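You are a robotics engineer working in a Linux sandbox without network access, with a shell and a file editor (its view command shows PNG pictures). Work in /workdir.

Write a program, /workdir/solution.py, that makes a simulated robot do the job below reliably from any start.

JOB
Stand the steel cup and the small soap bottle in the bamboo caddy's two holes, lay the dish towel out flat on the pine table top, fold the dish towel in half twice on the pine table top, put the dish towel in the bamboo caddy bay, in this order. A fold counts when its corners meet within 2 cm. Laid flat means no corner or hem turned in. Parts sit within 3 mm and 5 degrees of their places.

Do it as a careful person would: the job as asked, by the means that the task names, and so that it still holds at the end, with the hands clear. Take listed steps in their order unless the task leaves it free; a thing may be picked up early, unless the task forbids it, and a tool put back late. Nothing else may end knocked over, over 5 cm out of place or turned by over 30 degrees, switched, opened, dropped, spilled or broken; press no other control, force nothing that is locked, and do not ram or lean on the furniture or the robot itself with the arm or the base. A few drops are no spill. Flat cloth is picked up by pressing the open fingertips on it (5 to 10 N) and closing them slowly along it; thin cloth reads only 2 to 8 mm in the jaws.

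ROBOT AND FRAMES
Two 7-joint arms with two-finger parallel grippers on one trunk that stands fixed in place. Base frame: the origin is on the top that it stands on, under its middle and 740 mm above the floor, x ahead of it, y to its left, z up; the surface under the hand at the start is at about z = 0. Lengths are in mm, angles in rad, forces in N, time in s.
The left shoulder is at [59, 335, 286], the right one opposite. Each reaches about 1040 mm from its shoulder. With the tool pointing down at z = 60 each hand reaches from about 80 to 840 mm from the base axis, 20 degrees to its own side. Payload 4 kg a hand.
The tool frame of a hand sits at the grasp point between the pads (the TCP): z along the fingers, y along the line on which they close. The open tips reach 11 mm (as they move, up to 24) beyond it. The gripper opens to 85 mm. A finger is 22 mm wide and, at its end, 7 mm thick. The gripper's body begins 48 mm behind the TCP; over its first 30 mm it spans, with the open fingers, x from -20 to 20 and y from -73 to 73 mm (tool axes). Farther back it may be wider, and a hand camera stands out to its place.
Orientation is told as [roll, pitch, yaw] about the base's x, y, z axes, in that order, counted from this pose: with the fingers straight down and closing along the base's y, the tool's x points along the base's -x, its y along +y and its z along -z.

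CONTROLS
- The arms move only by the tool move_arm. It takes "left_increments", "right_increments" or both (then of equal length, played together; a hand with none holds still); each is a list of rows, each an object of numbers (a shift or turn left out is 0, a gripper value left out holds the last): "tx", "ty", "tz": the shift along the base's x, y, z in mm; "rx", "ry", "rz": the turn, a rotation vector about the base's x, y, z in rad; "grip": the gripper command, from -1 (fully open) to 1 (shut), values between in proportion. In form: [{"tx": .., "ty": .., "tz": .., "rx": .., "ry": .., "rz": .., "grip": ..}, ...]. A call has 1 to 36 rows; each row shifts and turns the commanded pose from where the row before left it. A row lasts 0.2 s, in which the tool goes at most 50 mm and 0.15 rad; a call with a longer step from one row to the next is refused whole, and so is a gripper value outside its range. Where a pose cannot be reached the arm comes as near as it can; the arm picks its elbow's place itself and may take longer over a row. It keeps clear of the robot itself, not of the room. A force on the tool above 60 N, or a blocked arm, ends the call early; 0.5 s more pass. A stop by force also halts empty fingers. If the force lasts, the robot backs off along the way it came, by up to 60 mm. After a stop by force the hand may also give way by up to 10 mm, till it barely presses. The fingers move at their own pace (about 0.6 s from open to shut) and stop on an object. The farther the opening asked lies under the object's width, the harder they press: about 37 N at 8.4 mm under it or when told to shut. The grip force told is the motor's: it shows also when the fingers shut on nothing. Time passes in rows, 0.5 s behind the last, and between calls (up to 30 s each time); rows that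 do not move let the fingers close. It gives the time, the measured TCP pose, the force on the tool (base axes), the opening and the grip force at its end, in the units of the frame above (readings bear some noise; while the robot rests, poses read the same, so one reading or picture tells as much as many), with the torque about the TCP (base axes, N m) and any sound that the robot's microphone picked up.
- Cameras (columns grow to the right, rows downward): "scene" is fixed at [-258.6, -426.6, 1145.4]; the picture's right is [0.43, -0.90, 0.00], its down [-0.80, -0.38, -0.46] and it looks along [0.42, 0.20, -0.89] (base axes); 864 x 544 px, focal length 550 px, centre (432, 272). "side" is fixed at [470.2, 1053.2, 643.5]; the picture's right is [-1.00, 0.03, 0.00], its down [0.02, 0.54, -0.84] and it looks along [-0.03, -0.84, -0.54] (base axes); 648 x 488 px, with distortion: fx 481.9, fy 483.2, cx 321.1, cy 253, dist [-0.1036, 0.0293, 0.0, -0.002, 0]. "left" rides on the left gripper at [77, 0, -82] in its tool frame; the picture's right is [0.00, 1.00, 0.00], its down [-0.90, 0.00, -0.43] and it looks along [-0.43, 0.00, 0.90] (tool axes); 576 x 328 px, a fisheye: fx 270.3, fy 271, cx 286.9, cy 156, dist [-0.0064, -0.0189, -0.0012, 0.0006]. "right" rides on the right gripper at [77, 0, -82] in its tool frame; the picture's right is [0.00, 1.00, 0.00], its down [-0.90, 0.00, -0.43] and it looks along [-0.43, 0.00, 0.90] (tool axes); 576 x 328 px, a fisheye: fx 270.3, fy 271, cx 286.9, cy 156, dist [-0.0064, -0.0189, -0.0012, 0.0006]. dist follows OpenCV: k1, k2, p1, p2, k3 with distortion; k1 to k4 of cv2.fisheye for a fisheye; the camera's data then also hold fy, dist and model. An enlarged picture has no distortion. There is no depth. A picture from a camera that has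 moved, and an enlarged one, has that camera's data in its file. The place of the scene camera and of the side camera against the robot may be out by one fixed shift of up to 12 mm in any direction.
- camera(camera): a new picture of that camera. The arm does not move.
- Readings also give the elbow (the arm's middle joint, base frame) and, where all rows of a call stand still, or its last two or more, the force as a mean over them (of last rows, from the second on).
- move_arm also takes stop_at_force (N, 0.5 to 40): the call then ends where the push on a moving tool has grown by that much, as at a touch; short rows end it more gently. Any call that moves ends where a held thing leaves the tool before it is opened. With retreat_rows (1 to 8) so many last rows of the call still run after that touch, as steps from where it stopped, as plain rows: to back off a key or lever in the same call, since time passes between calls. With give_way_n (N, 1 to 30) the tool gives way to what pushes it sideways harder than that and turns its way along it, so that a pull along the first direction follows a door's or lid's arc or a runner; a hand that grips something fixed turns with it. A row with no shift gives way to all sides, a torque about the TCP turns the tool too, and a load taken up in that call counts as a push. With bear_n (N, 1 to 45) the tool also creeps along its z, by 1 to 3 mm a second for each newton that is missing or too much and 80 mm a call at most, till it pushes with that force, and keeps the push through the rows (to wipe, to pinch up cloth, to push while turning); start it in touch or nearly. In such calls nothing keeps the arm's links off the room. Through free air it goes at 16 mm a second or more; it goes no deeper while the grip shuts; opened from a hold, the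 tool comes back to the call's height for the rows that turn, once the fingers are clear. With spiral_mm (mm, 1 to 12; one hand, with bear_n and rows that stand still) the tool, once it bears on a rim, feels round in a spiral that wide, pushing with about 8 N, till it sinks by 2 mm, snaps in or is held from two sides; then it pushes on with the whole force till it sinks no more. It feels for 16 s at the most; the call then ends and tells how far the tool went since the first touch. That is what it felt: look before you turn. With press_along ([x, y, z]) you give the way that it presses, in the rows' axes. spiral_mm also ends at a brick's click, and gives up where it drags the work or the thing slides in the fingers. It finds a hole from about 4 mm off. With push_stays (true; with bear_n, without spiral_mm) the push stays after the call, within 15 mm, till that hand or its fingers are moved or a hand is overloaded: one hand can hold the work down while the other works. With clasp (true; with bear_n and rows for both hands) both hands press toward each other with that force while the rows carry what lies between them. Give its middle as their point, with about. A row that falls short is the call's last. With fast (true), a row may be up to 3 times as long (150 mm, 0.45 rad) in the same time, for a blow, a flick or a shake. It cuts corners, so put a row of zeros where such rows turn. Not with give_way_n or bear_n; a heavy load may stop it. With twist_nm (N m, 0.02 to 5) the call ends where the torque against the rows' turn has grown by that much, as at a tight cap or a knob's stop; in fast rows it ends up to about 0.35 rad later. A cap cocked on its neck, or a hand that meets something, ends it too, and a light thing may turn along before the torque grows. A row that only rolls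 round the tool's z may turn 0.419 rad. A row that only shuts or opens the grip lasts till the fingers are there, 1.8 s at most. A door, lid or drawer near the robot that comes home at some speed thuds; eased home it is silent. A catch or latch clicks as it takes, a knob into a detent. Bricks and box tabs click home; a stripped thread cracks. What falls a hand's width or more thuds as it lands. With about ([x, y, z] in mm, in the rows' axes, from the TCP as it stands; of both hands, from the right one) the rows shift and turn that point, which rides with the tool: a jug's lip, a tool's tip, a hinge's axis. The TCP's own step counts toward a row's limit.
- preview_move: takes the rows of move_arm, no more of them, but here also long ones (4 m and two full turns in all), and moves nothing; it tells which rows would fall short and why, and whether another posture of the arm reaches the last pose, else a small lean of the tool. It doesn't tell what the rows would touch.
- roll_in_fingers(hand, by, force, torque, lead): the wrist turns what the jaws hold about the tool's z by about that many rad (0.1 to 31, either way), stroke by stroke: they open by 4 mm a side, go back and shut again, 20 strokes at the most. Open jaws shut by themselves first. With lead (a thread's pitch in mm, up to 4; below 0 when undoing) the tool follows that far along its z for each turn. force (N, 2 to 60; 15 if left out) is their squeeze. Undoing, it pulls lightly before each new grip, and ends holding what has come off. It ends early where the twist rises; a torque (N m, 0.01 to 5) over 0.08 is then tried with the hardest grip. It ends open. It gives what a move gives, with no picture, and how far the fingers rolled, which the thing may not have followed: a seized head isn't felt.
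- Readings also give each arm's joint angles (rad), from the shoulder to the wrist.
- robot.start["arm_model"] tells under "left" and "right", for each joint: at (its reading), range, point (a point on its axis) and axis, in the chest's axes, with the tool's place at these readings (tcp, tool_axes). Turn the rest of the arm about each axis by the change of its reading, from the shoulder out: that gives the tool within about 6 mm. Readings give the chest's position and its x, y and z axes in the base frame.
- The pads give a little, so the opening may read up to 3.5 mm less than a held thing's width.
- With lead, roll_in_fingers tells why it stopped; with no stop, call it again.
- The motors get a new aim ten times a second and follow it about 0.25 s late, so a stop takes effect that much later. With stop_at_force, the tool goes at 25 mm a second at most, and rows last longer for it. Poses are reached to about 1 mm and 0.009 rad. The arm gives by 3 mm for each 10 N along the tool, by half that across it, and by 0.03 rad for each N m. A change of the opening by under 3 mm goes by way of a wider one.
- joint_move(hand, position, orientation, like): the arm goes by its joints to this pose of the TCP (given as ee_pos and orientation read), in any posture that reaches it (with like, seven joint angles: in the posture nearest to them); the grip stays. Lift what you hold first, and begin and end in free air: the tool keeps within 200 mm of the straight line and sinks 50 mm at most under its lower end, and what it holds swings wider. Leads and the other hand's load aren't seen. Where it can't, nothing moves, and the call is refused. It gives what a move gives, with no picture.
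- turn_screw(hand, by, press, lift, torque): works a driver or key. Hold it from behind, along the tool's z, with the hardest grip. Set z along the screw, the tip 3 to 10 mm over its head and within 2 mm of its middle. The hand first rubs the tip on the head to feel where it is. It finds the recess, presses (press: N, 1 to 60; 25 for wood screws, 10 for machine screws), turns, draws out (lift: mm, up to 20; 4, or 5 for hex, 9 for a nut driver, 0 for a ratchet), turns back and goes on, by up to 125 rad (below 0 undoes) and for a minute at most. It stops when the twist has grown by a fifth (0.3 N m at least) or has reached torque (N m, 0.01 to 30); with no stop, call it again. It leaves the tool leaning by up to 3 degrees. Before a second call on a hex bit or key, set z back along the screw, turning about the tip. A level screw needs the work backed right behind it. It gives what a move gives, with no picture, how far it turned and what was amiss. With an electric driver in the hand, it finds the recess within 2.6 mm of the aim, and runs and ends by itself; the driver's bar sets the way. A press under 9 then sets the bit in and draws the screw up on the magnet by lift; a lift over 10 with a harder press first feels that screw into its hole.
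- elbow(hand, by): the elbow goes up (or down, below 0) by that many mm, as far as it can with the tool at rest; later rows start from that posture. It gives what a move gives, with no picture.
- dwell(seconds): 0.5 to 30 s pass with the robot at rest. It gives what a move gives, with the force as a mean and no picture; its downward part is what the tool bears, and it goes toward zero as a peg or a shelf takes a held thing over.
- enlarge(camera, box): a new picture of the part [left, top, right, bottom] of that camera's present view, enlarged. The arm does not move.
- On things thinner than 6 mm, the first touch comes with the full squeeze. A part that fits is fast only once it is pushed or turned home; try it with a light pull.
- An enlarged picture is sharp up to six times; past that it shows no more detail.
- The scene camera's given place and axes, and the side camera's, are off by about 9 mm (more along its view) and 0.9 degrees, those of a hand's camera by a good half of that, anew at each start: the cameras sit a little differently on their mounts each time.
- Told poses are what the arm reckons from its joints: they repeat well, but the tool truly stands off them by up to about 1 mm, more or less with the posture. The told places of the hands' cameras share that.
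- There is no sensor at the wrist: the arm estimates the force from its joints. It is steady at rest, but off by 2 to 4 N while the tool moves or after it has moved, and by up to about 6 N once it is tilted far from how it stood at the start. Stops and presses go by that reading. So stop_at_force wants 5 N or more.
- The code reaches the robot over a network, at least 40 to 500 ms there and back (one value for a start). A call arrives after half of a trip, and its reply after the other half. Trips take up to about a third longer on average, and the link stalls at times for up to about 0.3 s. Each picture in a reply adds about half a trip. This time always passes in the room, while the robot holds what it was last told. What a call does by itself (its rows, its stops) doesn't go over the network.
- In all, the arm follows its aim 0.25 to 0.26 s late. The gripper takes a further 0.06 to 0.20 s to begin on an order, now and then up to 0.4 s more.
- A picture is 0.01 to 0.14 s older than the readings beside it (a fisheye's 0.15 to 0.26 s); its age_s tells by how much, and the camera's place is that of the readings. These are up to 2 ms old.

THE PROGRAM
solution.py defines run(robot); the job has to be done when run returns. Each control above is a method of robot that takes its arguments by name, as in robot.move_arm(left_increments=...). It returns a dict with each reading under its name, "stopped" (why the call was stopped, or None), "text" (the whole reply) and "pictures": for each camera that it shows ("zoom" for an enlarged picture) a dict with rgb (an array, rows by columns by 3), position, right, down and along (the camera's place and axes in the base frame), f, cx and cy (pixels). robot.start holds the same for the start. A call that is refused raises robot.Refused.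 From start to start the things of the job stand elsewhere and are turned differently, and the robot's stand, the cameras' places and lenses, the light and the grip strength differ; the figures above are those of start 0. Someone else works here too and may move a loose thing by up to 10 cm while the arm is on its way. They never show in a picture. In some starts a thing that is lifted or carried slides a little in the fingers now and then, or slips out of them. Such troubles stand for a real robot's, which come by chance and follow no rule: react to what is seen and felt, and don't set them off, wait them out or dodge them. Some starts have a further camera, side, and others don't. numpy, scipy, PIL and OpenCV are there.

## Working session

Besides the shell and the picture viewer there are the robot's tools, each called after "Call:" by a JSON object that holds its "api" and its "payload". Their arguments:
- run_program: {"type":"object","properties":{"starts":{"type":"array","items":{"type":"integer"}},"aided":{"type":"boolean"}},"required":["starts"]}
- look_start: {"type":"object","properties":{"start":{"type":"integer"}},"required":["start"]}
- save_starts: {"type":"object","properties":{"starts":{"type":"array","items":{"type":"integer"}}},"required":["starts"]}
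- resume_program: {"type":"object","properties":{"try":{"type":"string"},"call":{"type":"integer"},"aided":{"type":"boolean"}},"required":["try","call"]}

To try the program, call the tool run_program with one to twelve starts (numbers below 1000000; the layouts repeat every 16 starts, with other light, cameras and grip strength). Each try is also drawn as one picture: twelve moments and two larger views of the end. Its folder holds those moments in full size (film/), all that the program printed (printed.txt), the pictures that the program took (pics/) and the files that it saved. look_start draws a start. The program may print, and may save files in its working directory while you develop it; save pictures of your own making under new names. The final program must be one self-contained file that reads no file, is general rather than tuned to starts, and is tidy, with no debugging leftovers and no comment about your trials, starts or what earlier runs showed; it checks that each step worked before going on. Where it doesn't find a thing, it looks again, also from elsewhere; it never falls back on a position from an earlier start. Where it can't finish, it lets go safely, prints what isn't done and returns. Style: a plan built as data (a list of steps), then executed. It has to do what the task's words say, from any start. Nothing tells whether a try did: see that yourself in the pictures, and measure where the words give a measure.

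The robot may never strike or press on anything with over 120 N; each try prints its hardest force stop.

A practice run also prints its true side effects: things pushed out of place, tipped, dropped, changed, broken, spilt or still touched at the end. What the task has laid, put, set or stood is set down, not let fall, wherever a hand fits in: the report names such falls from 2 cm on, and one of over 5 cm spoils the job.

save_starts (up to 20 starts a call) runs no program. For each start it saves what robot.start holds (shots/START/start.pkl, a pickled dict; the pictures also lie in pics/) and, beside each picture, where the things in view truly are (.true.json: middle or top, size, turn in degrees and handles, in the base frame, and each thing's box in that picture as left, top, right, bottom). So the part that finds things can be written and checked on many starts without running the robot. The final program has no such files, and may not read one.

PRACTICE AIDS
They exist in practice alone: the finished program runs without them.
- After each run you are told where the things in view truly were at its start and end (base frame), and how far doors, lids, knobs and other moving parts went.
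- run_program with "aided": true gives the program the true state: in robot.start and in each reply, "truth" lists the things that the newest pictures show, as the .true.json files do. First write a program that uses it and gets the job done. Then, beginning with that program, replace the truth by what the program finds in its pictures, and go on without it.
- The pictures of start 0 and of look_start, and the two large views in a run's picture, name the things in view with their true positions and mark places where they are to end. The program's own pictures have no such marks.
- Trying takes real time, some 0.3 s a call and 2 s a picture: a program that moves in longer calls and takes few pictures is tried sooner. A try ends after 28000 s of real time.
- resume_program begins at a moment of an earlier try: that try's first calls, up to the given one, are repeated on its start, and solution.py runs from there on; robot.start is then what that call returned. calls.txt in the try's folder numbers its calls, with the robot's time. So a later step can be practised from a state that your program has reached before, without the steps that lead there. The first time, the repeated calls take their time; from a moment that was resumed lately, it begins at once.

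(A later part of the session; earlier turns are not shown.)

```bash
cd /workdir && cat dev/p2_view.py dev/p3_find.py
```

```text
# ---------------------------------------------------------------- cameras

CAMERA_PLACE = np.array([76.8, 0.0, -81.6])
CAMERA_TILT = 0.4455
CAMERA_AXES = np.array([[0, 1, 0], [-np.cos(CAMERA_TILT), 0, -np.sin(CAMERA_TILT)],
                        [-np.sin(CAMERA_TILT), 0, np.cos(CAMERA_TILT)]])


class View:
    """A picture and its camera; `offset` is the camera's shift and turn on its mount."""

    def __init__(self, picture, offset=None, gap=None):
        self.rgb = np.asarray(picture["rgb"], np.float32)
        self.focal = np.array([picture["f"], picture.get("fy", picture["f"])])
        self.centre = np.array([picture["cx"], picture["cy"]]) - 0.5
        self.model, self.lens = picture.get("model"), picture.get("dist")
        axes = np.array([picture["right"], picture["down"], picture["along"]], float)
        self.told = np.array(picture["position"], float), Rotation.from_matrix(axes).as_matrix()
        self.gap = gap
        self.mount(np.zeros(6) if offset is None else offset)

    def mount(self, offset):
        position, axes = self.told
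        self.position, self.axes = position + offset[:3] @ axes, turn(offset[3:]) @ axes

    def from_tool(self, points):
        position, axes = self.told
        return position + (points - CAMERA_PLACE) @ CAMERA_AXES.T @ axes

    def pixels(self, points):
        local = (points - self.position) @ self.axes.T
        flat = local[..., :2] / np.maximum(local[..., 2:], 1e-3)
        radius = np.maximum(np.linalg.norm(flat, axis=-1, keepdims=True), 1e-9)
        if self.model == "fisheye":
            angle = np.minimum(np.arctan(radius), 1.3)
            flat = flat / radius * angle * np.polyval([*self.lens[::-1], 1], angle ** 2)
            flat = np.where(angle < 1.02, flat, 9.0)
        elif self.model == "radial":
            flat = flat * np.polyval([self.lens[1], self.lens[0], 1], np.minimum(radius, 1.2) ** 2)
        return self.centre + self.focal * flat

    def rays(self, pixels):
        flat = (np.asarray(pixels, float) - self.centre) / self.focal
        if self.model == "fisheye":
            radius = np.maximum(np.linalg.norm(flat, axis=-1, keepdims=True), 1e-9)
            angle = radius
            for _ in range(5):
                angle = radius / np.polyval([*self.lens[::-1], 1], angle ** 2)
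            flat = flat / radius * np.tan(np.minimum(angle, 1.4))
        return unit(np.concatenate([flat, np.ones_like(flat[..., :1])], axis=-1) @ self.axes)

    def on_level(self, pixels, z):
        rays = self.rays(pixels)
        return self.position + rays * (z - self.position[2]) / np.minimum(rays[..., 2:], -1e-3)

    def at_height(self, xy, seen_at, z):
        """Where a point that was taken to be at the height `seen_at` lies if it is at z."""
        share = (self.position[2] - z) / (self.position[2] - seen_at)
        return self.position[:2] + (xy - self.position[:2]) * share

    def free(self):
        """The pixels that the camera's own hand does not hide."""
        mask = np.ones(self.rgb.shape[:2], np.uint8)
        if self.gap is not None:
            half = self.gap / 2
            tip = tip_reach(self.gap)
            for side in (-1, 1):
                finger = [[x * width, side * (half + y), tip + z] for x in (-1, 1) for width, y, z in
                          ((7, -1, 1), (9.5, 8, 0.5), (12, -1, -6), (12, 9, -5), (12, 16, -18), (12, -1, -42))]
                linkage = [[x, side * y, z] for x in (-22, 18) for y, z in
                           ((half + 1, tip - 36), (half + 30, tip - 34), (75, -60), (6, -75), (75, -80))]
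                body = [[x, side * y, z] for x in (-38, 20) for y in (0, 32) for z in (-46, -90)]
                for part in (finger, linkage, body):
                    corners = np.clip(self.pixels(self.from_tool(np.array(part, float))), -3000, 3000)
                    cv2.fillConvexPoly(mask, cv2.convexHull(corners.astype(np.int32)), 0)
        return mask.astype(np.float32)

    def read(self, image, points):
        """The image's values at points of the room; zero outside of it."""
        return read_pixels(image, self.pixels(points))


def read_pixels(image, pixels):
    flat = pixels.reshape(-1, 2).astype(np.float32)
    padded = np.pad(flat, ((0, 1024 - len(flat) % 1024), (0, 0))).reshape(-1, 1024, 2)
    values = cv2.remap(image, padded, None, cv2.INTER_LINEAR)
    return values.reshape(-1, *image.shape[2:])[:len(flat)].reshape(pixels.shape[:-1] + image.shape[2:])


class Grid:
    """A map of the table; rows run along x and columns along y."""

    def __init__(self, low, high, step):
        self.low, self.step = np.array(low, float), step
        self.xy = np.stack(np.meshgrid(*[np.arange(a, b, step) for a, b in zip(low, high)], indexing="ij"), axis=-1)

    def level(self, z):
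        return np.concatenate([self.xy, np.full_like(self.xy[..., :1], z)], axis=-1)

    def read(self, image, xy):
        return read_pixels(image, ((xy - self.low) / self.step)[..., ::-1])

    def place(self, index):
        return self.low + np.array(index, float) * self.step

    def peak(self, score):
        index = np.unravel_index(np.argmax(score), score.shape)
        return self.place(index), float(score[index])


def blur(image, sigma):
    return cv2.GaussianBlur(image, (0, 0), sigma)


def ramp(values, low, high):
    return np.clip((values - low) / (high - low), 0, 1).astype(np.float32)


def tints(rgb, sigma=0.8):
    """Per pixel: how yellow and how strong its colour is beside the wood's (0 and 1), and its brightness."""
    logs = np.log(blur(rgb, sigma) + 5)
    green_red, green_blue = logs[..., 1] - logs[..., 0], logs[..., 1] - logs[..., 2]
    wood = (green_red < -0.25) & (green_blue > 0.3) & (green_blue < 0.9) & (logs[..., 0] > 4.3)
    if wood.mean() < 0.02:
        usual = -0.38, 0.55, 4.7
    else:
        usual = np.median(green_red[wood]), np.median(green_blue[wood]), np.median(logs[..., 1][wood])
    return (green_red - usual[0] + 0.62 * (green_blue - usual[1]),
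            (green_blue - green_red) / (usual[1] - usual[0]), np.exp(logs[..., 1] - usual[2]))


def line_points(a, b, count):
    """Points of an edge, and its direction at each."""
    a, b = np.array(a, float), np.array(b, float)
    return np.linspace(a, b, count), np.tile(unit(b - a), (count, 1))


def ring_points(middle, radius, z, count=40):
    around = toward(np.linspace(0, 2 * np.pi, count, endpoint=False)).T
    return np.c_[middle + radius * around, np.full(count, z)], np.c_[-around[:, 1], around[:, 0], np.zeros(count)]


def join(edges):
    return tuple(np.concatenate(part) for part in zip(*edges))


def edge_normals(view, points, tangents):
    pixels = view.pixels(points)
    along = unit(view.pixels(points + 0.5 * tangents) - pixels)
    return pixels, np.stack([-along[..., 1], along[..., 0]], axis=-1)


def fit_edges(view, image, model, start, spreads, reaches, least_step, free=None):
    """Fits a model's edges to steps in an image that fall toward the right of each edge as pictured.

    Gives the model's figures and the share of its edge points that met such a step.
    """
    figures, share = np.array(start, float), 0.0
    for reach in reaches:
        pixels, normals = edge_normals(view, *model(figures))
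        offsets = np.arange(-reach - 1, reach + 1.01, 0.25)
        places = pixels[:, None] + normals[:, None] * offsets[:, None]
        profile = read_pixels(image, places)
        steps = profile[:, :-8] - profile[:, 8:]
        best = np.argmax(steps * (1 - 0.3 * np.abs(offsets[4:-4]) / reach), axis=1)
        window = np.abs(np.arange(steps.shape[1]) - best[:, None]) <= 4
        top = steps[np.arange(len(best)), best]
        weights = np.maximum(steps - 0.6 * top[:, None], 0) * window + 1e-9
        found = pixels + normals * ((weights @ offsets[4:-4]) / weights.sum(axis=1))[:, None]
        visible = read_pixels(np.ones_like(image) if free is None else free, places).min(axis=1) > 0.99
        good = visible & (top > least_step)
        if good.sum() < 8:
            return figures, 0.0

        def misses(trial):
            off = ((view.pixels(model(trial)[0]) - found) * normals).sum(axis=1)
            return np.r_[off[good], (trial - start) / spreads]

        figures = least_squares(misses, figures, loss="cauchy", f_scale=max(0.5, reach / 5), x_scale=spreads).x
        share = (np.abs(misses(figures)[:good.sum()]) < 1).sum() / max(visible.sum(), len(visible) / 2)
    return figures, share


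def pad_outline(gap):
    """The edges of both open finger pads that stand out against the table, in the tool's frame."""
    edges = []
    for side in (-1, 1):
        inner, outer = side * (gap / 2 + 0.3), side * (gap / 2 + 7.5)
        for a, b, count in (([11, outer, -4], [11, outer, 5], 8),
                            ([9.2, outer - side, 10], [9.2, inner + 2 * side, 10], 10),
                            ([5, inner, 11], [-5, inner, 11], 12),
                            ([-11, inner, 3], [-11, inner, -23], 24)):
            edges.append(line_points(*((a, b) if side < 0 else (b, a)), count))
    return join(edges)


def mount_offset(view):
    """How a hand's camera sits on its mount, from where the open fingers show; None if they do not."""
    image = np.log(np.maximum(blur(2 * view.rgb[..., 0] - view.rgb[..., 2], 0.7), 0) + 60)
    points, tangents = pad_outline(view.gap)
    points, tangents = view.from_tool(points), view.from_tool(points + tangents) - view.from_tool(points)
    view.mount(np.zeros(6))
    shifts = np.array(list(product(np.arange(-15, 15.1, 1.0), repeat=3)))
    scores = []
    for part in np.array_split(shifts, 16):
        pixels, normals = edge_normals(view, points - (part @ view.axes)[:, None], tangents)
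        contrast = read_pixels(image, pixels - 2 * normals) - read_pixels(image, pixels + 2 * normals)
        scores.append(np.minimum(contrast, 0.6).mean(axis=1))

    def model(figures):
        view.mount(np.r_[figures[:3], 0, 0, figures[3]])
        return points, tangents

    start = np.r_[shifts[np.argmax(np.concatenate(scores))], 0]
    figures, share = fit_edges(view, image, model, start, np.array([8, 8, 8, 0.01]), (4, 2, 1.5), 0.12)
    return np.r_[figures[:3], 0, 0, figures[3]] if share > 0.7 else None
# ---------------------------------------------------------------- finding the room and the rigid things

TABLE_MAP, TABLE_SIZE = ((-150, -950), (900, 800)), (793.0, 1211.0)
CADDY_HALF, CADDY_TOP, CADDY_FLOOR = np.array([168.0, 103.0]), 40.0, 6.0
BAY_MIDDLE, BAY_HALF = np.array([36.0, 0.0]), np.array([123.0, 95.0])


@dataclass(frozen=True)
class Vessel:
    """A round thing with a hole of its own, given in the caddy's axes.

    `rings` (radius, height) enclose its top, which looks dark in one of the mixes of colours `shades`.
    """
    name: str
    radius: float
    height: float
    shoulder: float
    grip_height: float
    hole: tuple
    hole_radius: float
    rings: tuple
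    shades: tuple


CUP = Vessel("steel cup", 27.5, 85.0, 85.0, 70.0, (-128.0, 50.0), 28.5, ((27.5, 85.0),), ((1.5, 0.0, -0.9), (-0.3, 2.0, -1.3)))
BOTTLE = Vessel("soap bottle", 21.0, 118.0, 80.0, 76.0, (-128.0, -45.0), 22.0,
                ((21.0, 73.0), (21.0, 80.0), (16.5, 89.0), (11.5, 107.0), (7.0, 116.5)), ((0.0, 0.6, 0.4),))


@dataclass
class Caddy:
    middle: np.ndarray
    yaw: float

    def place(self, local):
        axis = toward(self.yaw)
        return self.middle + np.asarray(local, float) @ np.array([axis, across(axis)])

    def in_bay(self, xy):
        """How far inside the bay's walls points lie."""
        axis = toward(self.yaw)
        return (BAY_HALF - np.abs((xy - self.place(BAY_MIDDLE)) @ np.array([axis, across(axis)]).T)).min(axis=-1)

    def outline(self, empty):
        """The rims of the empty holes and the edges of the top, each with its darker side on the right."""
        edges = []
        for vessel in empty:
            points, tangents = ring_points(self.place(vessel.hole), vessel.hole_radius, CADDY_TOP)
            edges.append((points, -tangents))
        corners = self.place(CADDY_HALF * [[1, 1], [-1, 1], [-1, -1], [1, -1], [1, 1]])
        for a, b in zip(corners, corners[1:]):
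            edges.append(line_points(at(a + 0.03 * (b - a), CADDY_TOP), at(b - 0.03 * (b - a), CADDY_TOP), 20))
        return join(edges)


def wall_shade(yellow, strength):
    return ramp(yellow, 0.12, 0.18) * ramp(strength, 0.6, 0.45)


def amber_shade(yellow, strength):
    return ramp(strength - 2 * yellow, 1.4, 1.7)


def find_walls(views):
    """Where the table meets the wall ahead and the wall on the right; None for one that does not show."""
    grid = Grid(*TABLE_MAP, 4.0)
    ahead, beside = 0, 0
    for view, weight in views:
        yellow, strength, _ = tints(view.rgb)
        wood = view.read(ramp(strength, 0.5, 0.7) * ramp(yellow, 0.2, 0.14) * view.free(), grid.level(0))
        wall = view.read(wall_shade(yellow, strength) * view.free(), grid.level(0))
        for cells in (1, 2, 4, 7):
            ahead = ahead + weight * (np.roll(wood, cells, 0) * np.roll(wall, -cells, 0)).sum(axis=1)
            beside = beside + weight * (np.roll(wood, -cells, 1) * np.roll(wall, cells, 1)).sum(axis=0)
    ahead, beside = ndimage.gaussian_filter1d(ahead, 1), ndimage.gaussian_filter1d(beside, 1)
    corner = grid.place([np.argmax(ahead), np.argmax(beside)])
    return [float(c) if votes.max() > 12 else None for c, votes in zip(corner, (ahead, beside))]


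def find_caddy(views, yaw=None):
    """The caddy's rough place from its paler wood and its two dark holes, near a yaw if one is given; or None."""
    grid = Grid(*TABLE_MAP, 6.0)
    pale, dark, seen = np.zeros((3,) + grid.xy.shape[:2], np.float32)
    for view in views:
        yellow, strength, bright = tints(view.rgb)
        wood = view.read(ramp(strength, 0.5, 0.65) * ramp(yellow, 0.3, 0.2) * view.free(), grid.level(CADDY_TOP))
        light = view.read(np.log(bright), grid.level(CADDY_TOP))
        around = blur(light * wood, 4) / (blur(wood, 4) + 1e-3)
        pale += wood * view.read(2 * ramp(yellow, 0.02, 0.07) - 1, grid.level(CADDY_TOP))
        dark += wood * np.clip((around - light) / 0.25, -1, 1)
        seen += wood
    pale, dark = pale / np.maximum(seen, 1), dark / np.maximum(seen, 1)
    offsets = Grid((-222, -222), (223, 223), grid.step).xy
    best = (0.0, None)
    for yaw in np.radians(np.arange(0, 360, 5)) if yaw is None else yaw + np.radians(np.arange(-60, 61, 5)):
        local = offsets @ np.array([toward(yaw), across(toward(yaw))]).T
        out = (np.abs(local) - CADDY_HALF).max(axis=-1)
        shape = np.where(out < 0, 0.4 + 0.6 * (out > -30), -1.0 * (out < 30))
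        holes = sum(np.linalg.norm(local - v.hole, axis=-1) < v.hole_radius for v in (CUP, BOTTLE))
        score = (cv2.filter2D(pale, -1, shape / np.abs(shape).sum(), borderType=cv2.BORDER_CONSTANT)
                 + cv2.filter2D(dark, -1, 0.5 * holes / holes.sum(), borderType=cv2.BORDER_CONSTANT))
        middle, value = grid.peak(score)
        if value > best[0]:
            best = (value, Caddy(middle, float(wrap(yaw))))
    return best[1] if best[0] > 0.45 else None


def fit_caddy(view, rough, empty):
    """The caddy's exact place from its edges, or None if they are not where they should be."""
    image = np.log(blur(view.rgb[..., 1], 0.7) + 10)
    figures, share = fit_edges(view, image, lambda f: Caddy(f[:2], f[2]).outline(empty),
                               np.r_[rough.middle, rough.yaw], np.array([30, 30, 0.2]), (14, 7, 3, 1.5), 0.06, view.free())
    return Caddy(figures[:2], float(figures[2])) if share > 0.55 else None


def disc(radius, step, inner=-1.0):
    reach = np.ceil(radius / step) * step
    away = np.linalg.norm(Grid((-reach, -reach), (reach + 1, reach + 1), step).xy, axis=-1)
    kernel = (away <= radius) & (away > inner)
    return kernel / kernel.sum()


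def top_outline(view, vessel, place, foot):
    """The outline of a standing vessel's top as a camera sees it, with the top on its right."""
    points = np.concatenate([ring_points(place, radius, foot + z, 60)[0] for radius, z in vessel.rings])
    pixels = view.pixels(points)
    hull = cv2.convexHull(pixels.astype(np.float32), returnPoints=False)[:, 0]
    hull = np.r_[hull, hull[0]]
    along = np.r_[0, np.cumsum(np.linalg.norm(np.diff(pixels[hull], axis=0), axis=1))]
    marks = np.linspace(0, along[-1], 48, endpoint=False)
    points = np.stack([np.interp(marks, along, axis) for axis in points[hull].T], axis=1)
    return points, unit(np.roll(points, -1, axis=0) - np.roll(points, 1, axis=0))


def fit_vessel(view, vessel, rough, reach, foot=0.0):
    """The exact place of a vessel that stands near the rough one; None if it does not show there."""
    shades = [np.log(blur(view.rgb, 0.7) + 4) @ np.float32(mix) for mix in vessel.shades]
    points, tangents = top_outline(view, vessel, rough, foot)
    shifts = Grid((-reach, -reach), (reach + 1, reach + 1), 0.75).level(0).reshape(-1, 3)
    pixels, normals = edge_normals(view, points + shifts[:, None], tangents)
    steps = [read_pixels(shade, pixels - 3 * normals) - read_pixels(shade, pixels + 3 * normals) for shade in shades]
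    score = (ramp(np.max(steps, axis=0), 0.05, 0.55) * read_pixels(view.free(), pixels)).mean(axis=1)
    near = np.linalg.norm(shifts - shifts[np.argmax(score)], axis=1) < 3
    return rough + np.average(shifts[near, :2], axis=0, weights=score[near] ** 12) if score.max() > 0.65 else None


def find_vessel(view, vessel, room):
    """Where the cup or the bottle stands on the table; None if it does not show."""
    grid = Grid((room.back - TABLE_SIZE[0], room.right), (room.back, room.right + TABLE_SIZE[1]), 3.0)
    yellow, strength, bright = tints(view.rgb)
    free = view.free()

    def share(image, z, radius, inner=-1.0):
        return cv2.filter2D(view.read(image * free, grid.level(z)), -1, disc(radius, grid.step, inner))

    if vessel is CUP:
        steel = ramp(strength, 0.55, 0.35) * (1 - wall_shade(yellow, strength))
        score = (share(steel, vessel.height, 24) * np.sqrt(np.abs(share(ramp(bright, 0.9, 0.65), vessel.height, 24)))
                 * share(1 - steel, vessel.height, 42, 32))
    else:
        amber = amber_shade(yellow, strength)
        score = (share(ramp(bright, 0.5, 0.35) * (1 - amber), vessel.height - 5, 8)
                 * np.minimum(share(amber, 82, 20, 12) / 0.45, 1))
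    score = blur(score, 1.0)
    for _ in range(3):
        rough, value = grid.peak(score)
        place = fit_vessel(view, vessel, rough, 14) if value > 0.25 else None
        if place is not None:
            return place
        score[np.linalg.norm(grid.xy - rough, axis=-1) < 30] = 0
    return None


def find_fallen(views, vessel, room, grid):
    """The middle of a vessel that lies on its side, and its axis, which for the bottle runs toward the cap; or None."""
    points, layers, weight = grid.level(vessel.radius), 0, 1e-3
    for view in views:
        yellow, strength, bright = tints(view.rgb)
        images = (ramp(strength, 0.8, 0.5), amber_shade(yellow, strength), ramp(bright, 0.6, 0.4),
                  ramp(yellow, 0.25, 0.35) * ramp(strength, 0.6, 0.8))
        steep = view.read(view.free(), points) * np.maximum(-unit(points - view.position)[..., 2], 0) ** 4
        layers, weight = layers + steep * np.array([view.read(image, points) for image in images]), weight + steep
    grey, amber, dark, towel = layers / weight
    vacant = room.clearance(points.reshape(1, -1, 3), np.zeros(grey.size)).reshape(grey.shape) > 0.6 * vessel.radius
    body = grey if vessel is CUP else np.minimum(grey + amber, 1)
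    offsets, half, best = Grid((-75, -75), (76, 76), grid.step).xy, vessel.height / 2, (0.0, None)

    def share(image, zone):
        return cv2.filter2D(image, -1, zone / zone.sum())

    for axis in toward(np.radians(np.arange(0, 180 if vessel is CUP else 360, 6))).T:
        along, aside = offsets @ axis, np.abs(offsets @ across(axis))
        out = np.maximum(np.abs(along) - half, aside - vessel.radius)
        barrel = (out < 0) & (along < vessel.shoulder - half)
        score = vacant * share(body, barrel) * share(1 - body, (out > 0) & (out < 9))
        if vessel is BOTTLE:
            cap = (along > half - 22) & (out < 0) & (aside < 8)
            score *= np.minimum(share(dark * grey, cap) / 0.6, 1) * np.minimum(share(amber, barrel) / 0.35, 1)
        else:
            score *= np.maximum(1 - share(3 * (amber + towel) + dark, barrel), 0)
        middle, value = grid.peak(score)
        if value > best[0]:
            best = (value, (middle, axis))
    note("fallen", vessel.name, round(best[0], 2), best[1] and np.round(np.r_[best[1]], 2))  # dev
    return best[1] if best[0] > 0.42 else None


def toward_mouth(view, middle, axis):
    """The way from a fallen cup's bottom to its mouth: the bottom mirrors the wood, while the inside looks grey."""
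    near = axis * np.sign((view.position[:2] - middle) @ axis)
    face = [at(middle + CUP.height / 2 * near + aside * across(near), CUP.radius + up)
            for aside, up in product(np.linspace(-10, 10, 7), repeat=2)]
    note("mouth", np.median(view.read(tints(view.rgb)[1], np.array(face))).round(2), near.round(2))  # dev
    return near if np.median(view.read(tints(view.rgb)[1], np.array(face))) < 0.75 else -near
```

```bash
cd /workdir && cat dev/p4_cloth.py dev/p5_eyes.py
```

```text
# ---------------------------------------------------------------- seeing the towel

TOWEL_LENGTH, TOWEL_WIDTH = 411.0, 291.0
STRIPE_INSETS, STRIPE_HALF, STRIPE_PITCH = (21.0, 34.0), 7.0, 59.0


@dataclass
class Corner:
    """A corner of the towel; `long` and `short` run along its hems, and `blunt` of its point is missing."""
    p: np.ndarray
    long: np.ndarray
    short: np.ndarray
    score: float = 0.0
    blunt: float = 0.0
    sharp: float = 0.0


class Cloth:
    """The towel as seen from above: maps of where it is, and of its white stripes."""

    def __init__(self, views, room, z=2.0):
        self.grid = grid = Grid((60, room.right), (room.back + 12, room.right + 1260), 1.5)
        cover, white, core, weight = np.zeros((4,) + grid.xy.shape[:2], np.float32)
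        for view in views:
            yellow, strength, _ = tints(view.rgb)
            free = view.read(cv2.erode(view.free(), np.ones((5, 5)), borderValue=0), grid.level(z))
            free = (free > 0.99) * np.maximum(-unit(grid.level(z) - view.position)[..., 2], 0) ** 4
            free = (free / np.maximum(view.position[2], 50) ** 2).astype(np.float32)
            pale = ramp(strength, 0.75, 0.45)
            yellow = yellow + 0.15 * ramp(blur(view.rgb[..., 1], 0.8), 215, 240)
            cover += free * view.read(ramp(yellow - 0.02 - 0.16 * ramp(strength, 0.45, 1.1), -0.04, 0.08), grid.level(z))
            white += free * view.read(pale, grid.level(z))
            core += free * view.read(ramp(yellow, 0.25, 0.35) * (1 - pale), grid.level(z))
            weight += free
        self.seen = (weight > 0).astype(np.float32)
        cover, white, core = (layer / np.maximum(weight, 1e-12) for layer in (cover, white, core))
        core = ndimage.binary_opening(core > 0.5, np.ones((3, 3)))
        between = cv2.morphologyEx(core.astype(np.uint8), cv2.MORPH_CLOSE, (disc(12, grid.step) > 0).astype(np.uint8))
        cover = np.maximum(cover, between * (white > 0.3))
        near = cv2.distanceTransform((~core).astype(np.uint8), cv2.DIST_L2, 3) * grid.step < 18
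        labels, count = ndimage.label(ndimage.binary_opening((cover > 0.5) & near, np.ones((3, 3))))
        sizes = np.bincount(labels[core], minlength=count + 1)[1:]
        self.mask = ndimage.binary_fill_holes(labels == 1 + np.argmax(sizes)) if count else labels > 0
        self.area = self.mask.sum() * grid.step ** 2
        self.share = self.area / (TOWEL_LENGTH * TOWEL_WIDTH)
        self.cover = np.where(ndimage.binary_erosion(self.mask, iterations=2), 1,
                              cover * ndimage.binary_dilation(self.mask, iterations=2)).astype(np.float32)
        self.white = white * self.cover

    def middle(self):
        return self.grid.xy[self.mask].mean(axis=0)

    def outline(self):
        contour = max(cv2.findContours(self.mask.astype(np.uint8), cv2.RETR_EXTERNAL, cv2.CHAIN_APPROX_NONE)[0], key=len)
        return self.grid.place(contour[:, 0, ::-1])

    def cut_off(self):
        """The points of the outline beyond which nothing was seen."""
        outline = self.outline()
        inside = outline[:, 0] < self.grid.xy[-1, 0, 0] - 20
        return outline[inside & (self.grid.read(cv2.erode(self.seen, np.ones((7, 7))), outline) < 0.5)]

    def around(self, place, radius):
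        return self.mask & (np.linalg.norm(self.grid.xy - place, axis=-1) < radius)

    def grain(self, region):
        """The direction in which the stripes mostly run in a region."""
        inside = region & ndimage.binary_erosion(self.mask, iterations=3)
        along_x, along_y = (slope[inside] for slope in np.gradient(blur(self.white, 1.5)))
        return across(toward(np.angle(((along_x + 1j * along_y) ** 2).sum()) / 2))

    def tips(self):
        """The pointed places of the outline, each taken for a corner."""
        outline, tips = self.outline(), []
        crowd = self.grid.read(cv2.filter2D(self.cover, -1, disc(24, self.grid.step)), outline)
        pointed = (crowd < 0.42) & (crowd <= ndimage.minimum_filter1d(crowd, 25, mode="wrap"))
        for tip, share in sorted(zip(outline[pointed], crowd[pointed]), key=lambda pair: pair[1]):
            if all(dist(tip, other.p) > 25 for other in tips):
                near = self.around(tip, 50)
                inward, long = self.grid.xy[near].mean(axis=0) - tip, self.grain(near)
                long, short = (np.copysign(1, way @ inward) * way for way in (long, across(long)))
                corner = self.squared(tip, long, short)
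                tips.append(corner if dist(corner.p, tip) < 25 else Corner(tip, long, short))
                tips[-1].sharp = float(0.42 - share)
        return tips

    def hems(self):
        """Pairs of tips, the left one first, each with a merit that tells how like the ends of a long hem they look."""
        found = []
        for pair in combinations(sorted(self.tips(), key=lambda tip: -tip.p[1]), 2):
            span = pair[1].p - pair[0].p
            excess, ends = np.linalg.norm(span) - TOWEL_LENGTH - 10, []
            merit = -max(excess / 17, -excess / 150)
            for tip, long in zip(pair, (unit(span), -unit(span))):
                agrees = max(tip.long @ long, 0) ** 2
                merit += agrees * (1 + 3 * tip.score) + 3 * tip.sharp
                short = np.copysign(1, across(long) @ (tip.long + tip.short)) * across(long)
                ends.append(tip if agrees > 0.75 else Corner(tip.p, long, short))
            if np.linalg.norm(span) > 220:
                found.append((merit, ends))
        return found

    def sides(self, way=-LEFT):
        """The four outermost tips, as two pairs that share a long side and run this way, the pair on its right first."""
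        outline, long = self.outline(), self.grain(self.mask)
        long = long * np.copysign(1, long @ way)
        return [[self.squared(outline[np.argmin(outline @ (along + short))], along, short) for along in (long, -long)]
                for short in (across(long), -across(long))]

    def squared(self, tip, long, short):
        """The corner in which the two edges beside a tip meet, scored by the stripes next to it."""
        outline, lines = self.outline(), []
        off = outline - tip
        for along, aside in ((long, short), (short, long)):
            points = outline[(off @ along > 24) & (off @ along < 85) & (np.abs(off @ aside) < 0.5 * (off @ along) + 8)]
            if len(points) >= 10:
                line = cv2.fitLine(points.astype(np.float32), cv2.DIST_HUBER, 0, 0.01, 0.01)[:, 0].astype(float)
                lines.append((line[2:], line[:2] * np.sign(line[:2] @ along)))
        if len(lines) < 2 or abs(lines[0][1] @ lines[1][1]) > 0.6:
            return Corner(tip, long, short)
        (a, long), (b, short) = lines
        p = a + long * ((b - a) @ across(short)) / (long @ across(short))
        blunt = ((outline - p) @ unit(long + short))[np.linalg.norm(outline - p, axis=1) < 60].min(initial=60)
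        score = max(self.striped(p, long, short, inset + shift, 112)
                    for inset in STRIPE_INSETS for shift in (-3, -1.5, 0, 1.5, 3))
        return Corner(p, long, short, score, float(blunt))

    def striped(self, p, long, short, inset, depth):
        """How well the stripes beside a corner match those of a hem that lies flat, from 0 to 1."""
        u, v = np.arange(14, 42, 3.0), np.arange(1, depth, 1.0)
        white = self.grid.read(self.white, p + u[:, None, None] * long + v[:, None] * short).mean(axis=0)
        wanted = np.abs((v - inset + STRIPE_PITCH / 2) % STRIPE_PITCH - STRIPE_PITCH / 2) < STRIPE_HALF
        return float(np.minimum(white, wanted).sum() / np.maximum(white, wanted).sum())

    def spine(self, inset):
        """The points at which the flat towel's middle line is `inset` from its ends; it runs along a stripe's edge."""
        ends = [(a.p + b.p) / 2 for a, b in zip(*self.sides())]
        along = unit(ends[1] - ends[0])
        ahead, u, v = across(along), np.arange(-18, 19, 3.0), np.arange(-29, 30.0)

        def stripe_from(place):
            white = self.grid.read(self.white, place + u[:, None, None] * along + v[:, None] * ahead).mean(axis=0)
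            return np.angle(white @ np.exp(2j * np.pi * v / STRIPE_PITCH)) * STRIPE_PITCH / (2 * np.pi)

        middle = np.mean([self.edge_at(np.mean(ends, axis=0), way) for way in (ahead, -ahead)], axis=0)
        beside = np.copysign(np.ptp(STRIPE_INSETS) / 2, stripe_from(middle))
        note("spine", np.round([stripe_from(p) for p in (middle, ends[0] + inset * along, ends[1] - inset * along)], 1))  # dev
        return [p + (stripe_from(p) - beside) * ahead for p in (ends[0] + inset * along, ends[1] - inset * along)]

    def edge_at(self, place, outward):
        """Where the outline crosses the line through a place, farthest in this direction."""
        outline = self.outline()
        off = outline - place
        return place + outward * (off @ outward)[np.abs(off @ across(outward)) < 10].max(initial=0.0)

    def shift_to(self, later, place, radius=45.0, most=14.0, stripes=False):
        """How the outline near a place, and the stripes if asked, have shifted in a later look; None if not found again."""
        if later.area < 300:
            return None
        shifts, misses = Grid((-most, -most), (most + 1, most + 1), 1.0).xy.reshape(-1, 2), []
        for then, now in ((self.mask, later.mask), (self.white > 0.5, later.white > 0.5))[:1 + stripes]:
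            points = self.grid.xy[then ^ ndimage.binary_erosion(then)]
            points = points[np.linalg.norm(points - place, axis=1) < radius]
            points = points[later.grid.read(cv2.erode(later.seen, np.ones((9, 9))), points) > 0.5]
            away = ndimage.distance_transform_edt(now == ndimage.binary_erosion(now), later.grid.step)
            misses += [later.grid.read(np.minimum(away, 8).astype(np.float32), point + shifts) for point in points]
        if len(misses) < 12:
            return np.zeros(2)
        misses = np.mean(misses, axis=0) + 0.5 * np.linalg.norm(shifts, axis=1) / most
        return shifts[np.argmin(misses)] if misses.min() < 4.5 else None

    def box(self):
        """The middle, the length and the width of the smallest rectangle round the towel, and the direction of its length."""
        middle, size, angle = cv2.minAreaRect(self.outline().astype(np.float32))
        along = toward(np.radians(angle + 90 * (size[1] > size[0])))
        return np.array(middle), max(size), min(size), along * np.copysign(1, -along[1])

    def lag(self, corner):
        """How far from a folded towel's end the top layer's first stripe stops or bends; the layer below has its own elsewhere."""
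        u, v = np.arange(0, 76.0), np.arange(4, 56.0)
        white = self.grid.read(self.white, corner.p + u[:, None, None] * corner.long + v[:, None] * corner.short)
        stripe = white[48:].mean(axis=0)
        alike = np.minimum(white, stripe).sum(axis=1) / np.maximum(np.maximum(white, stripe).sum(axis=1), 1)
        return float(u[:48][alike[:48] < 0.55].max(initial=0))
# ---------------------------------------------------------------- looking

HEADINGS = (0.0, 0.5, -0.5, 1.0, -1.0, 1.5, -1.5, 2.0, -2.0)


class Eyes:
    """Takes pictures with the hands' cameras."""

    def __init__(self, body):
        self.body = body
        self.offsets = {hand: [] for hand in HANDS}
        height, width = body.robot.start["pictures"]["left"]["rgb"].shape[:2]
        self.box = [(width - height) // 2, 0, (width + height) // 2, height]

    def picture(self, hand):
        body, offsets = self.body, self.offsets[hand]
        view = View(body.robot.enlarge(camera=hand, box=self.box)["pictures"]["zoom"], gap=body.gap(hand))
        if len(offsets) < 3 and view.gap > FULL_GAP - 2:
            offset = mount_offset(view)
            if offset is not None:
                offsets.append(offset)
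        view.mount(self.offset(hand))
        return view

    def first_views(self):
        """The hands' wide pictures from the start."""
        for hand in HANDS:
            self.picture(hand)
        return [View(self.body.robot.start["pictures"][hand], self.offset(hand), self.body.gap(hand)) for hand in HANDS]

    def offset(self, hand):
        return np.median(self.offsets[hand], axis=0) if self.offsets[hand] else np.zeros(6)

    def look_round(self, hand, spot, height):
        """A picture from above, taken from the side that leaves the arm most at ease."""
        shoulder = self.body.chains[hand].points[1, :2]
        headings = sorted(np.arange(-np.pi, np.pi, np.pi / 8),
                          key=lambda h: abs(dist(spot - (0.3 * height + 170) * toward(h), shoulder) - 430))
        return self.look(hand, spot, height, headings[:8])

    def look(self, hand, spot, height, headings=HEADINGS, slant=0.0):
        """A picture from above, or slanting, with the spot in the middle of what the fingers leave free."""
        def poses():
            for tilt, z in ((slant, height), (slant - 0.25, height), (slant + 0.25, height), (slant, 0.8 * height)):
                for heading in headings:
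                    R = grip_frame(heading, CAMERA_TILT + tilt)
                    camera = at(spot - z * np.tan(0.29 + tilt) * toward(heading), z)
                    yield Pose(camera - R @ CAMERA_PLACE, R, FULL_GAP)

        if not self.body.go_to_any(hand, poses()):
            raise Trouble(f"the {hand} hand cannot look at {np.round(spot)}")
        return self.picture(hand)


SEARCH_SPOTS = ((-330, 230), (-600, 130), (-120, 170), (-480, 330), (-330, 520), (-680, 260), (-330, 90))
CADDY_LOOKS = (((-110, 0), 280), ((-40, 0), 380), ((40, 0), 400), ((-130, -30), 330))


class Site:
    """What is known of the room, the caddy and the vessels; SEARCH_SPOTS count from the room's corner."""

    def __init__(self, body, eyes):
        self.body, self.eyes = body, eyes
        self.caddy, self.empty, self.views = None, [CUP, BOTTLE], []
        self.places, self.homes, self.lost_near = {}, {}, {}

    def survey(self):
        """Finds the walls, then the caddy and the vessels."""
        body = self.body
        if not self.views:
            self.views = [(view, 4) for view in self.eyes.first_views()]
        self.views.append((View(body.robot.camera(camera="scene")["pictures"]["scene"]), 0.4))
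        walls = find_walls(self.views)
        if None in walls:
            raise Trouble("the walls behind the table do not show")
        body.room = Room(walls[0] - 12, walls[1] + 15)
        for hand, chain in body.chains.items():
            body.room.put(hand + " pillar", chain.points[1], chain.points[1, 2] + 55, rounding=50)
        views = self.search(self.knows_all)
        if not self.knows_all():
            raise Trouble("the caddy, the cup or the bottle is not in sight")
        walls = find_walls(self.views + [(view, 8) for view in views])
        body.room.back, body.room.right = walls[0] - 8, walls[1] + 8
        self.inspect_caddy()

    def knows_all(self):
        return self.caddy is not None and len(self.places) == 2

    def search(self, found, near=()):
        """Looks from place after place for the caddy and for the vessels that are missing, till `found()`."""
        room, views = self.body.room, []
        for spot in [*near, *(np.add(spot, (room.back, room.right)) for spot in SEARCH_SPOTS)]:
            try:
                views.append(self.eyes.look_round("right", spot, 360))
            except Trouble:
                continue
            for vessel in self.empty:
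                place = None if vessel in self.places else find_vessel(views[-1], vessel, room)
                if place is not None:
                    self.note_vessel(vessel, place)
            if not self.caddy:
                self.note_caddy(find_caddy(views))
            if found():
                break
        return views

    def note_vessel(self, vessel, place, foot=0.0):
        if place is None:
            self.lost_near[vessel] = self.places.pop(vessel)
            del self.body.room.things[vessel.name]
        else:
            self.places[vessel] = place
            self.homes.setdefault(vessel, place)
            self.body.room.put(vessel.name, place, foot + vessel.height, rounding=vessel.radius)

    def note_caddy(self, caddy):
        if caddy:
            self.caddy = caddy
            self.body.room.put("caddy", caddy.middle, CADDY_TOP, CADDY_HALF, toward(caddy.yaw))
            for vessel in {CUP, BOTTLE} - set(self.empty):
                self.note_vessel(vessel, caddy.place(vessel.hole), CADDY_FLOOR)

    @contextmanager
    def caddy_open(self):
        """Lets the hands into the caddy, which otherwise counts as a solid block."""
        del self.body.room.things["caddy"]
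        try:
            yield
        finally:
            self.note_caddy(self.caddy)

    def locate(self, vessel):
        """Looks for a vessel that has gone astray; if it has fallen over, gives its middle and the way to its top."""
        views = self.search(lambda: vessel in self.places, [self.lost_near[vessel]])
        self.inspect_caddy()
        if vessel in self.places:
            return None
        room = self.body.room
        for _ in range(3):
            rough = find_fallen(views, vessel, room, Grid((40, room.right), (room.back, room.right + 900), 3.0))
            if not rough:
                break
            with suppress(Trouble):
                return self.inspect_fallen(vessel, rough[0], views)
        raise Trouble(f"the {vessel.name} is not in sight")

    def inspect_fallen(self, vessel, rough, views):
        """Looks closely at a fallen vessel, and at one end of it if it is the cup; adds the pictures to `views`."""
        views += [self.eyes.look_round("right", rough, height) for height in (340, 250)]
        found = find_fallen(views[-2:], vessel, self.body.room, Grid(rough - 120, rough + 120, 2.0))
        if not found:
            raise Trouble(f"the {vessel.name} does not lie there")
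        middle, axis = found
        if vessel is CUP:
            headings = [bearing(side * axis) + aside for aside, side in product((0, 0.4, -0.4, 0.7, -0.7), (1, -1))]
            axis = toward_mouth(self.eyes.look("right", middle, 230, headings, 0.5), middle, axis)
        return middle, axis

    def stands_in_hole(self, vessel):
        """Looks whether a vessel stands in its hole, a second time if it does not seem to."""
        self.empty = [other for other in self.empty if other is not vessel]
        self.note_caddy(self.caddy)
        for looks in (CADDY_LOOKS, CADDY_LOOKS[::-1]):
            with suppress(Trouble):
                view, hole = self.inspect_caddy(looks), self.caddy.place(vessel.hole)
                seen = fit_vessel(view, vessel, hole, 9, CADDY_FLOOR)
                note("confirm", vessel.name, seen is not None and seen - hole)  # dev
                if seen is not None and dist(seen, hole) < 6:
                    return True
        self.empty.append(vessel)
        self.note_vessel(vessel, None)
        return False

    def inspect_caddy(self, looks=CADDY_LOOKS):
        """Takes the caddy's exact place afresh; gives the picture that shows it."""
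        for local, height in looks:
            view = self.eyes.look_round("right", self.caddy.place(local), height)
            caddy = fit_caddy(view, self.caddy, self.empty)
            if not caddy:
                self.note_caddy(find_caddy([view], None if len(self.empty) == 2 else self.caddy.yaw))
                caddy = fit_caddy(view, self.caddy, self.empty)
            if caddy:
                self.note_caddy(caddy)
                return view
        raise Trouble("the caddy's edges do not show")
```

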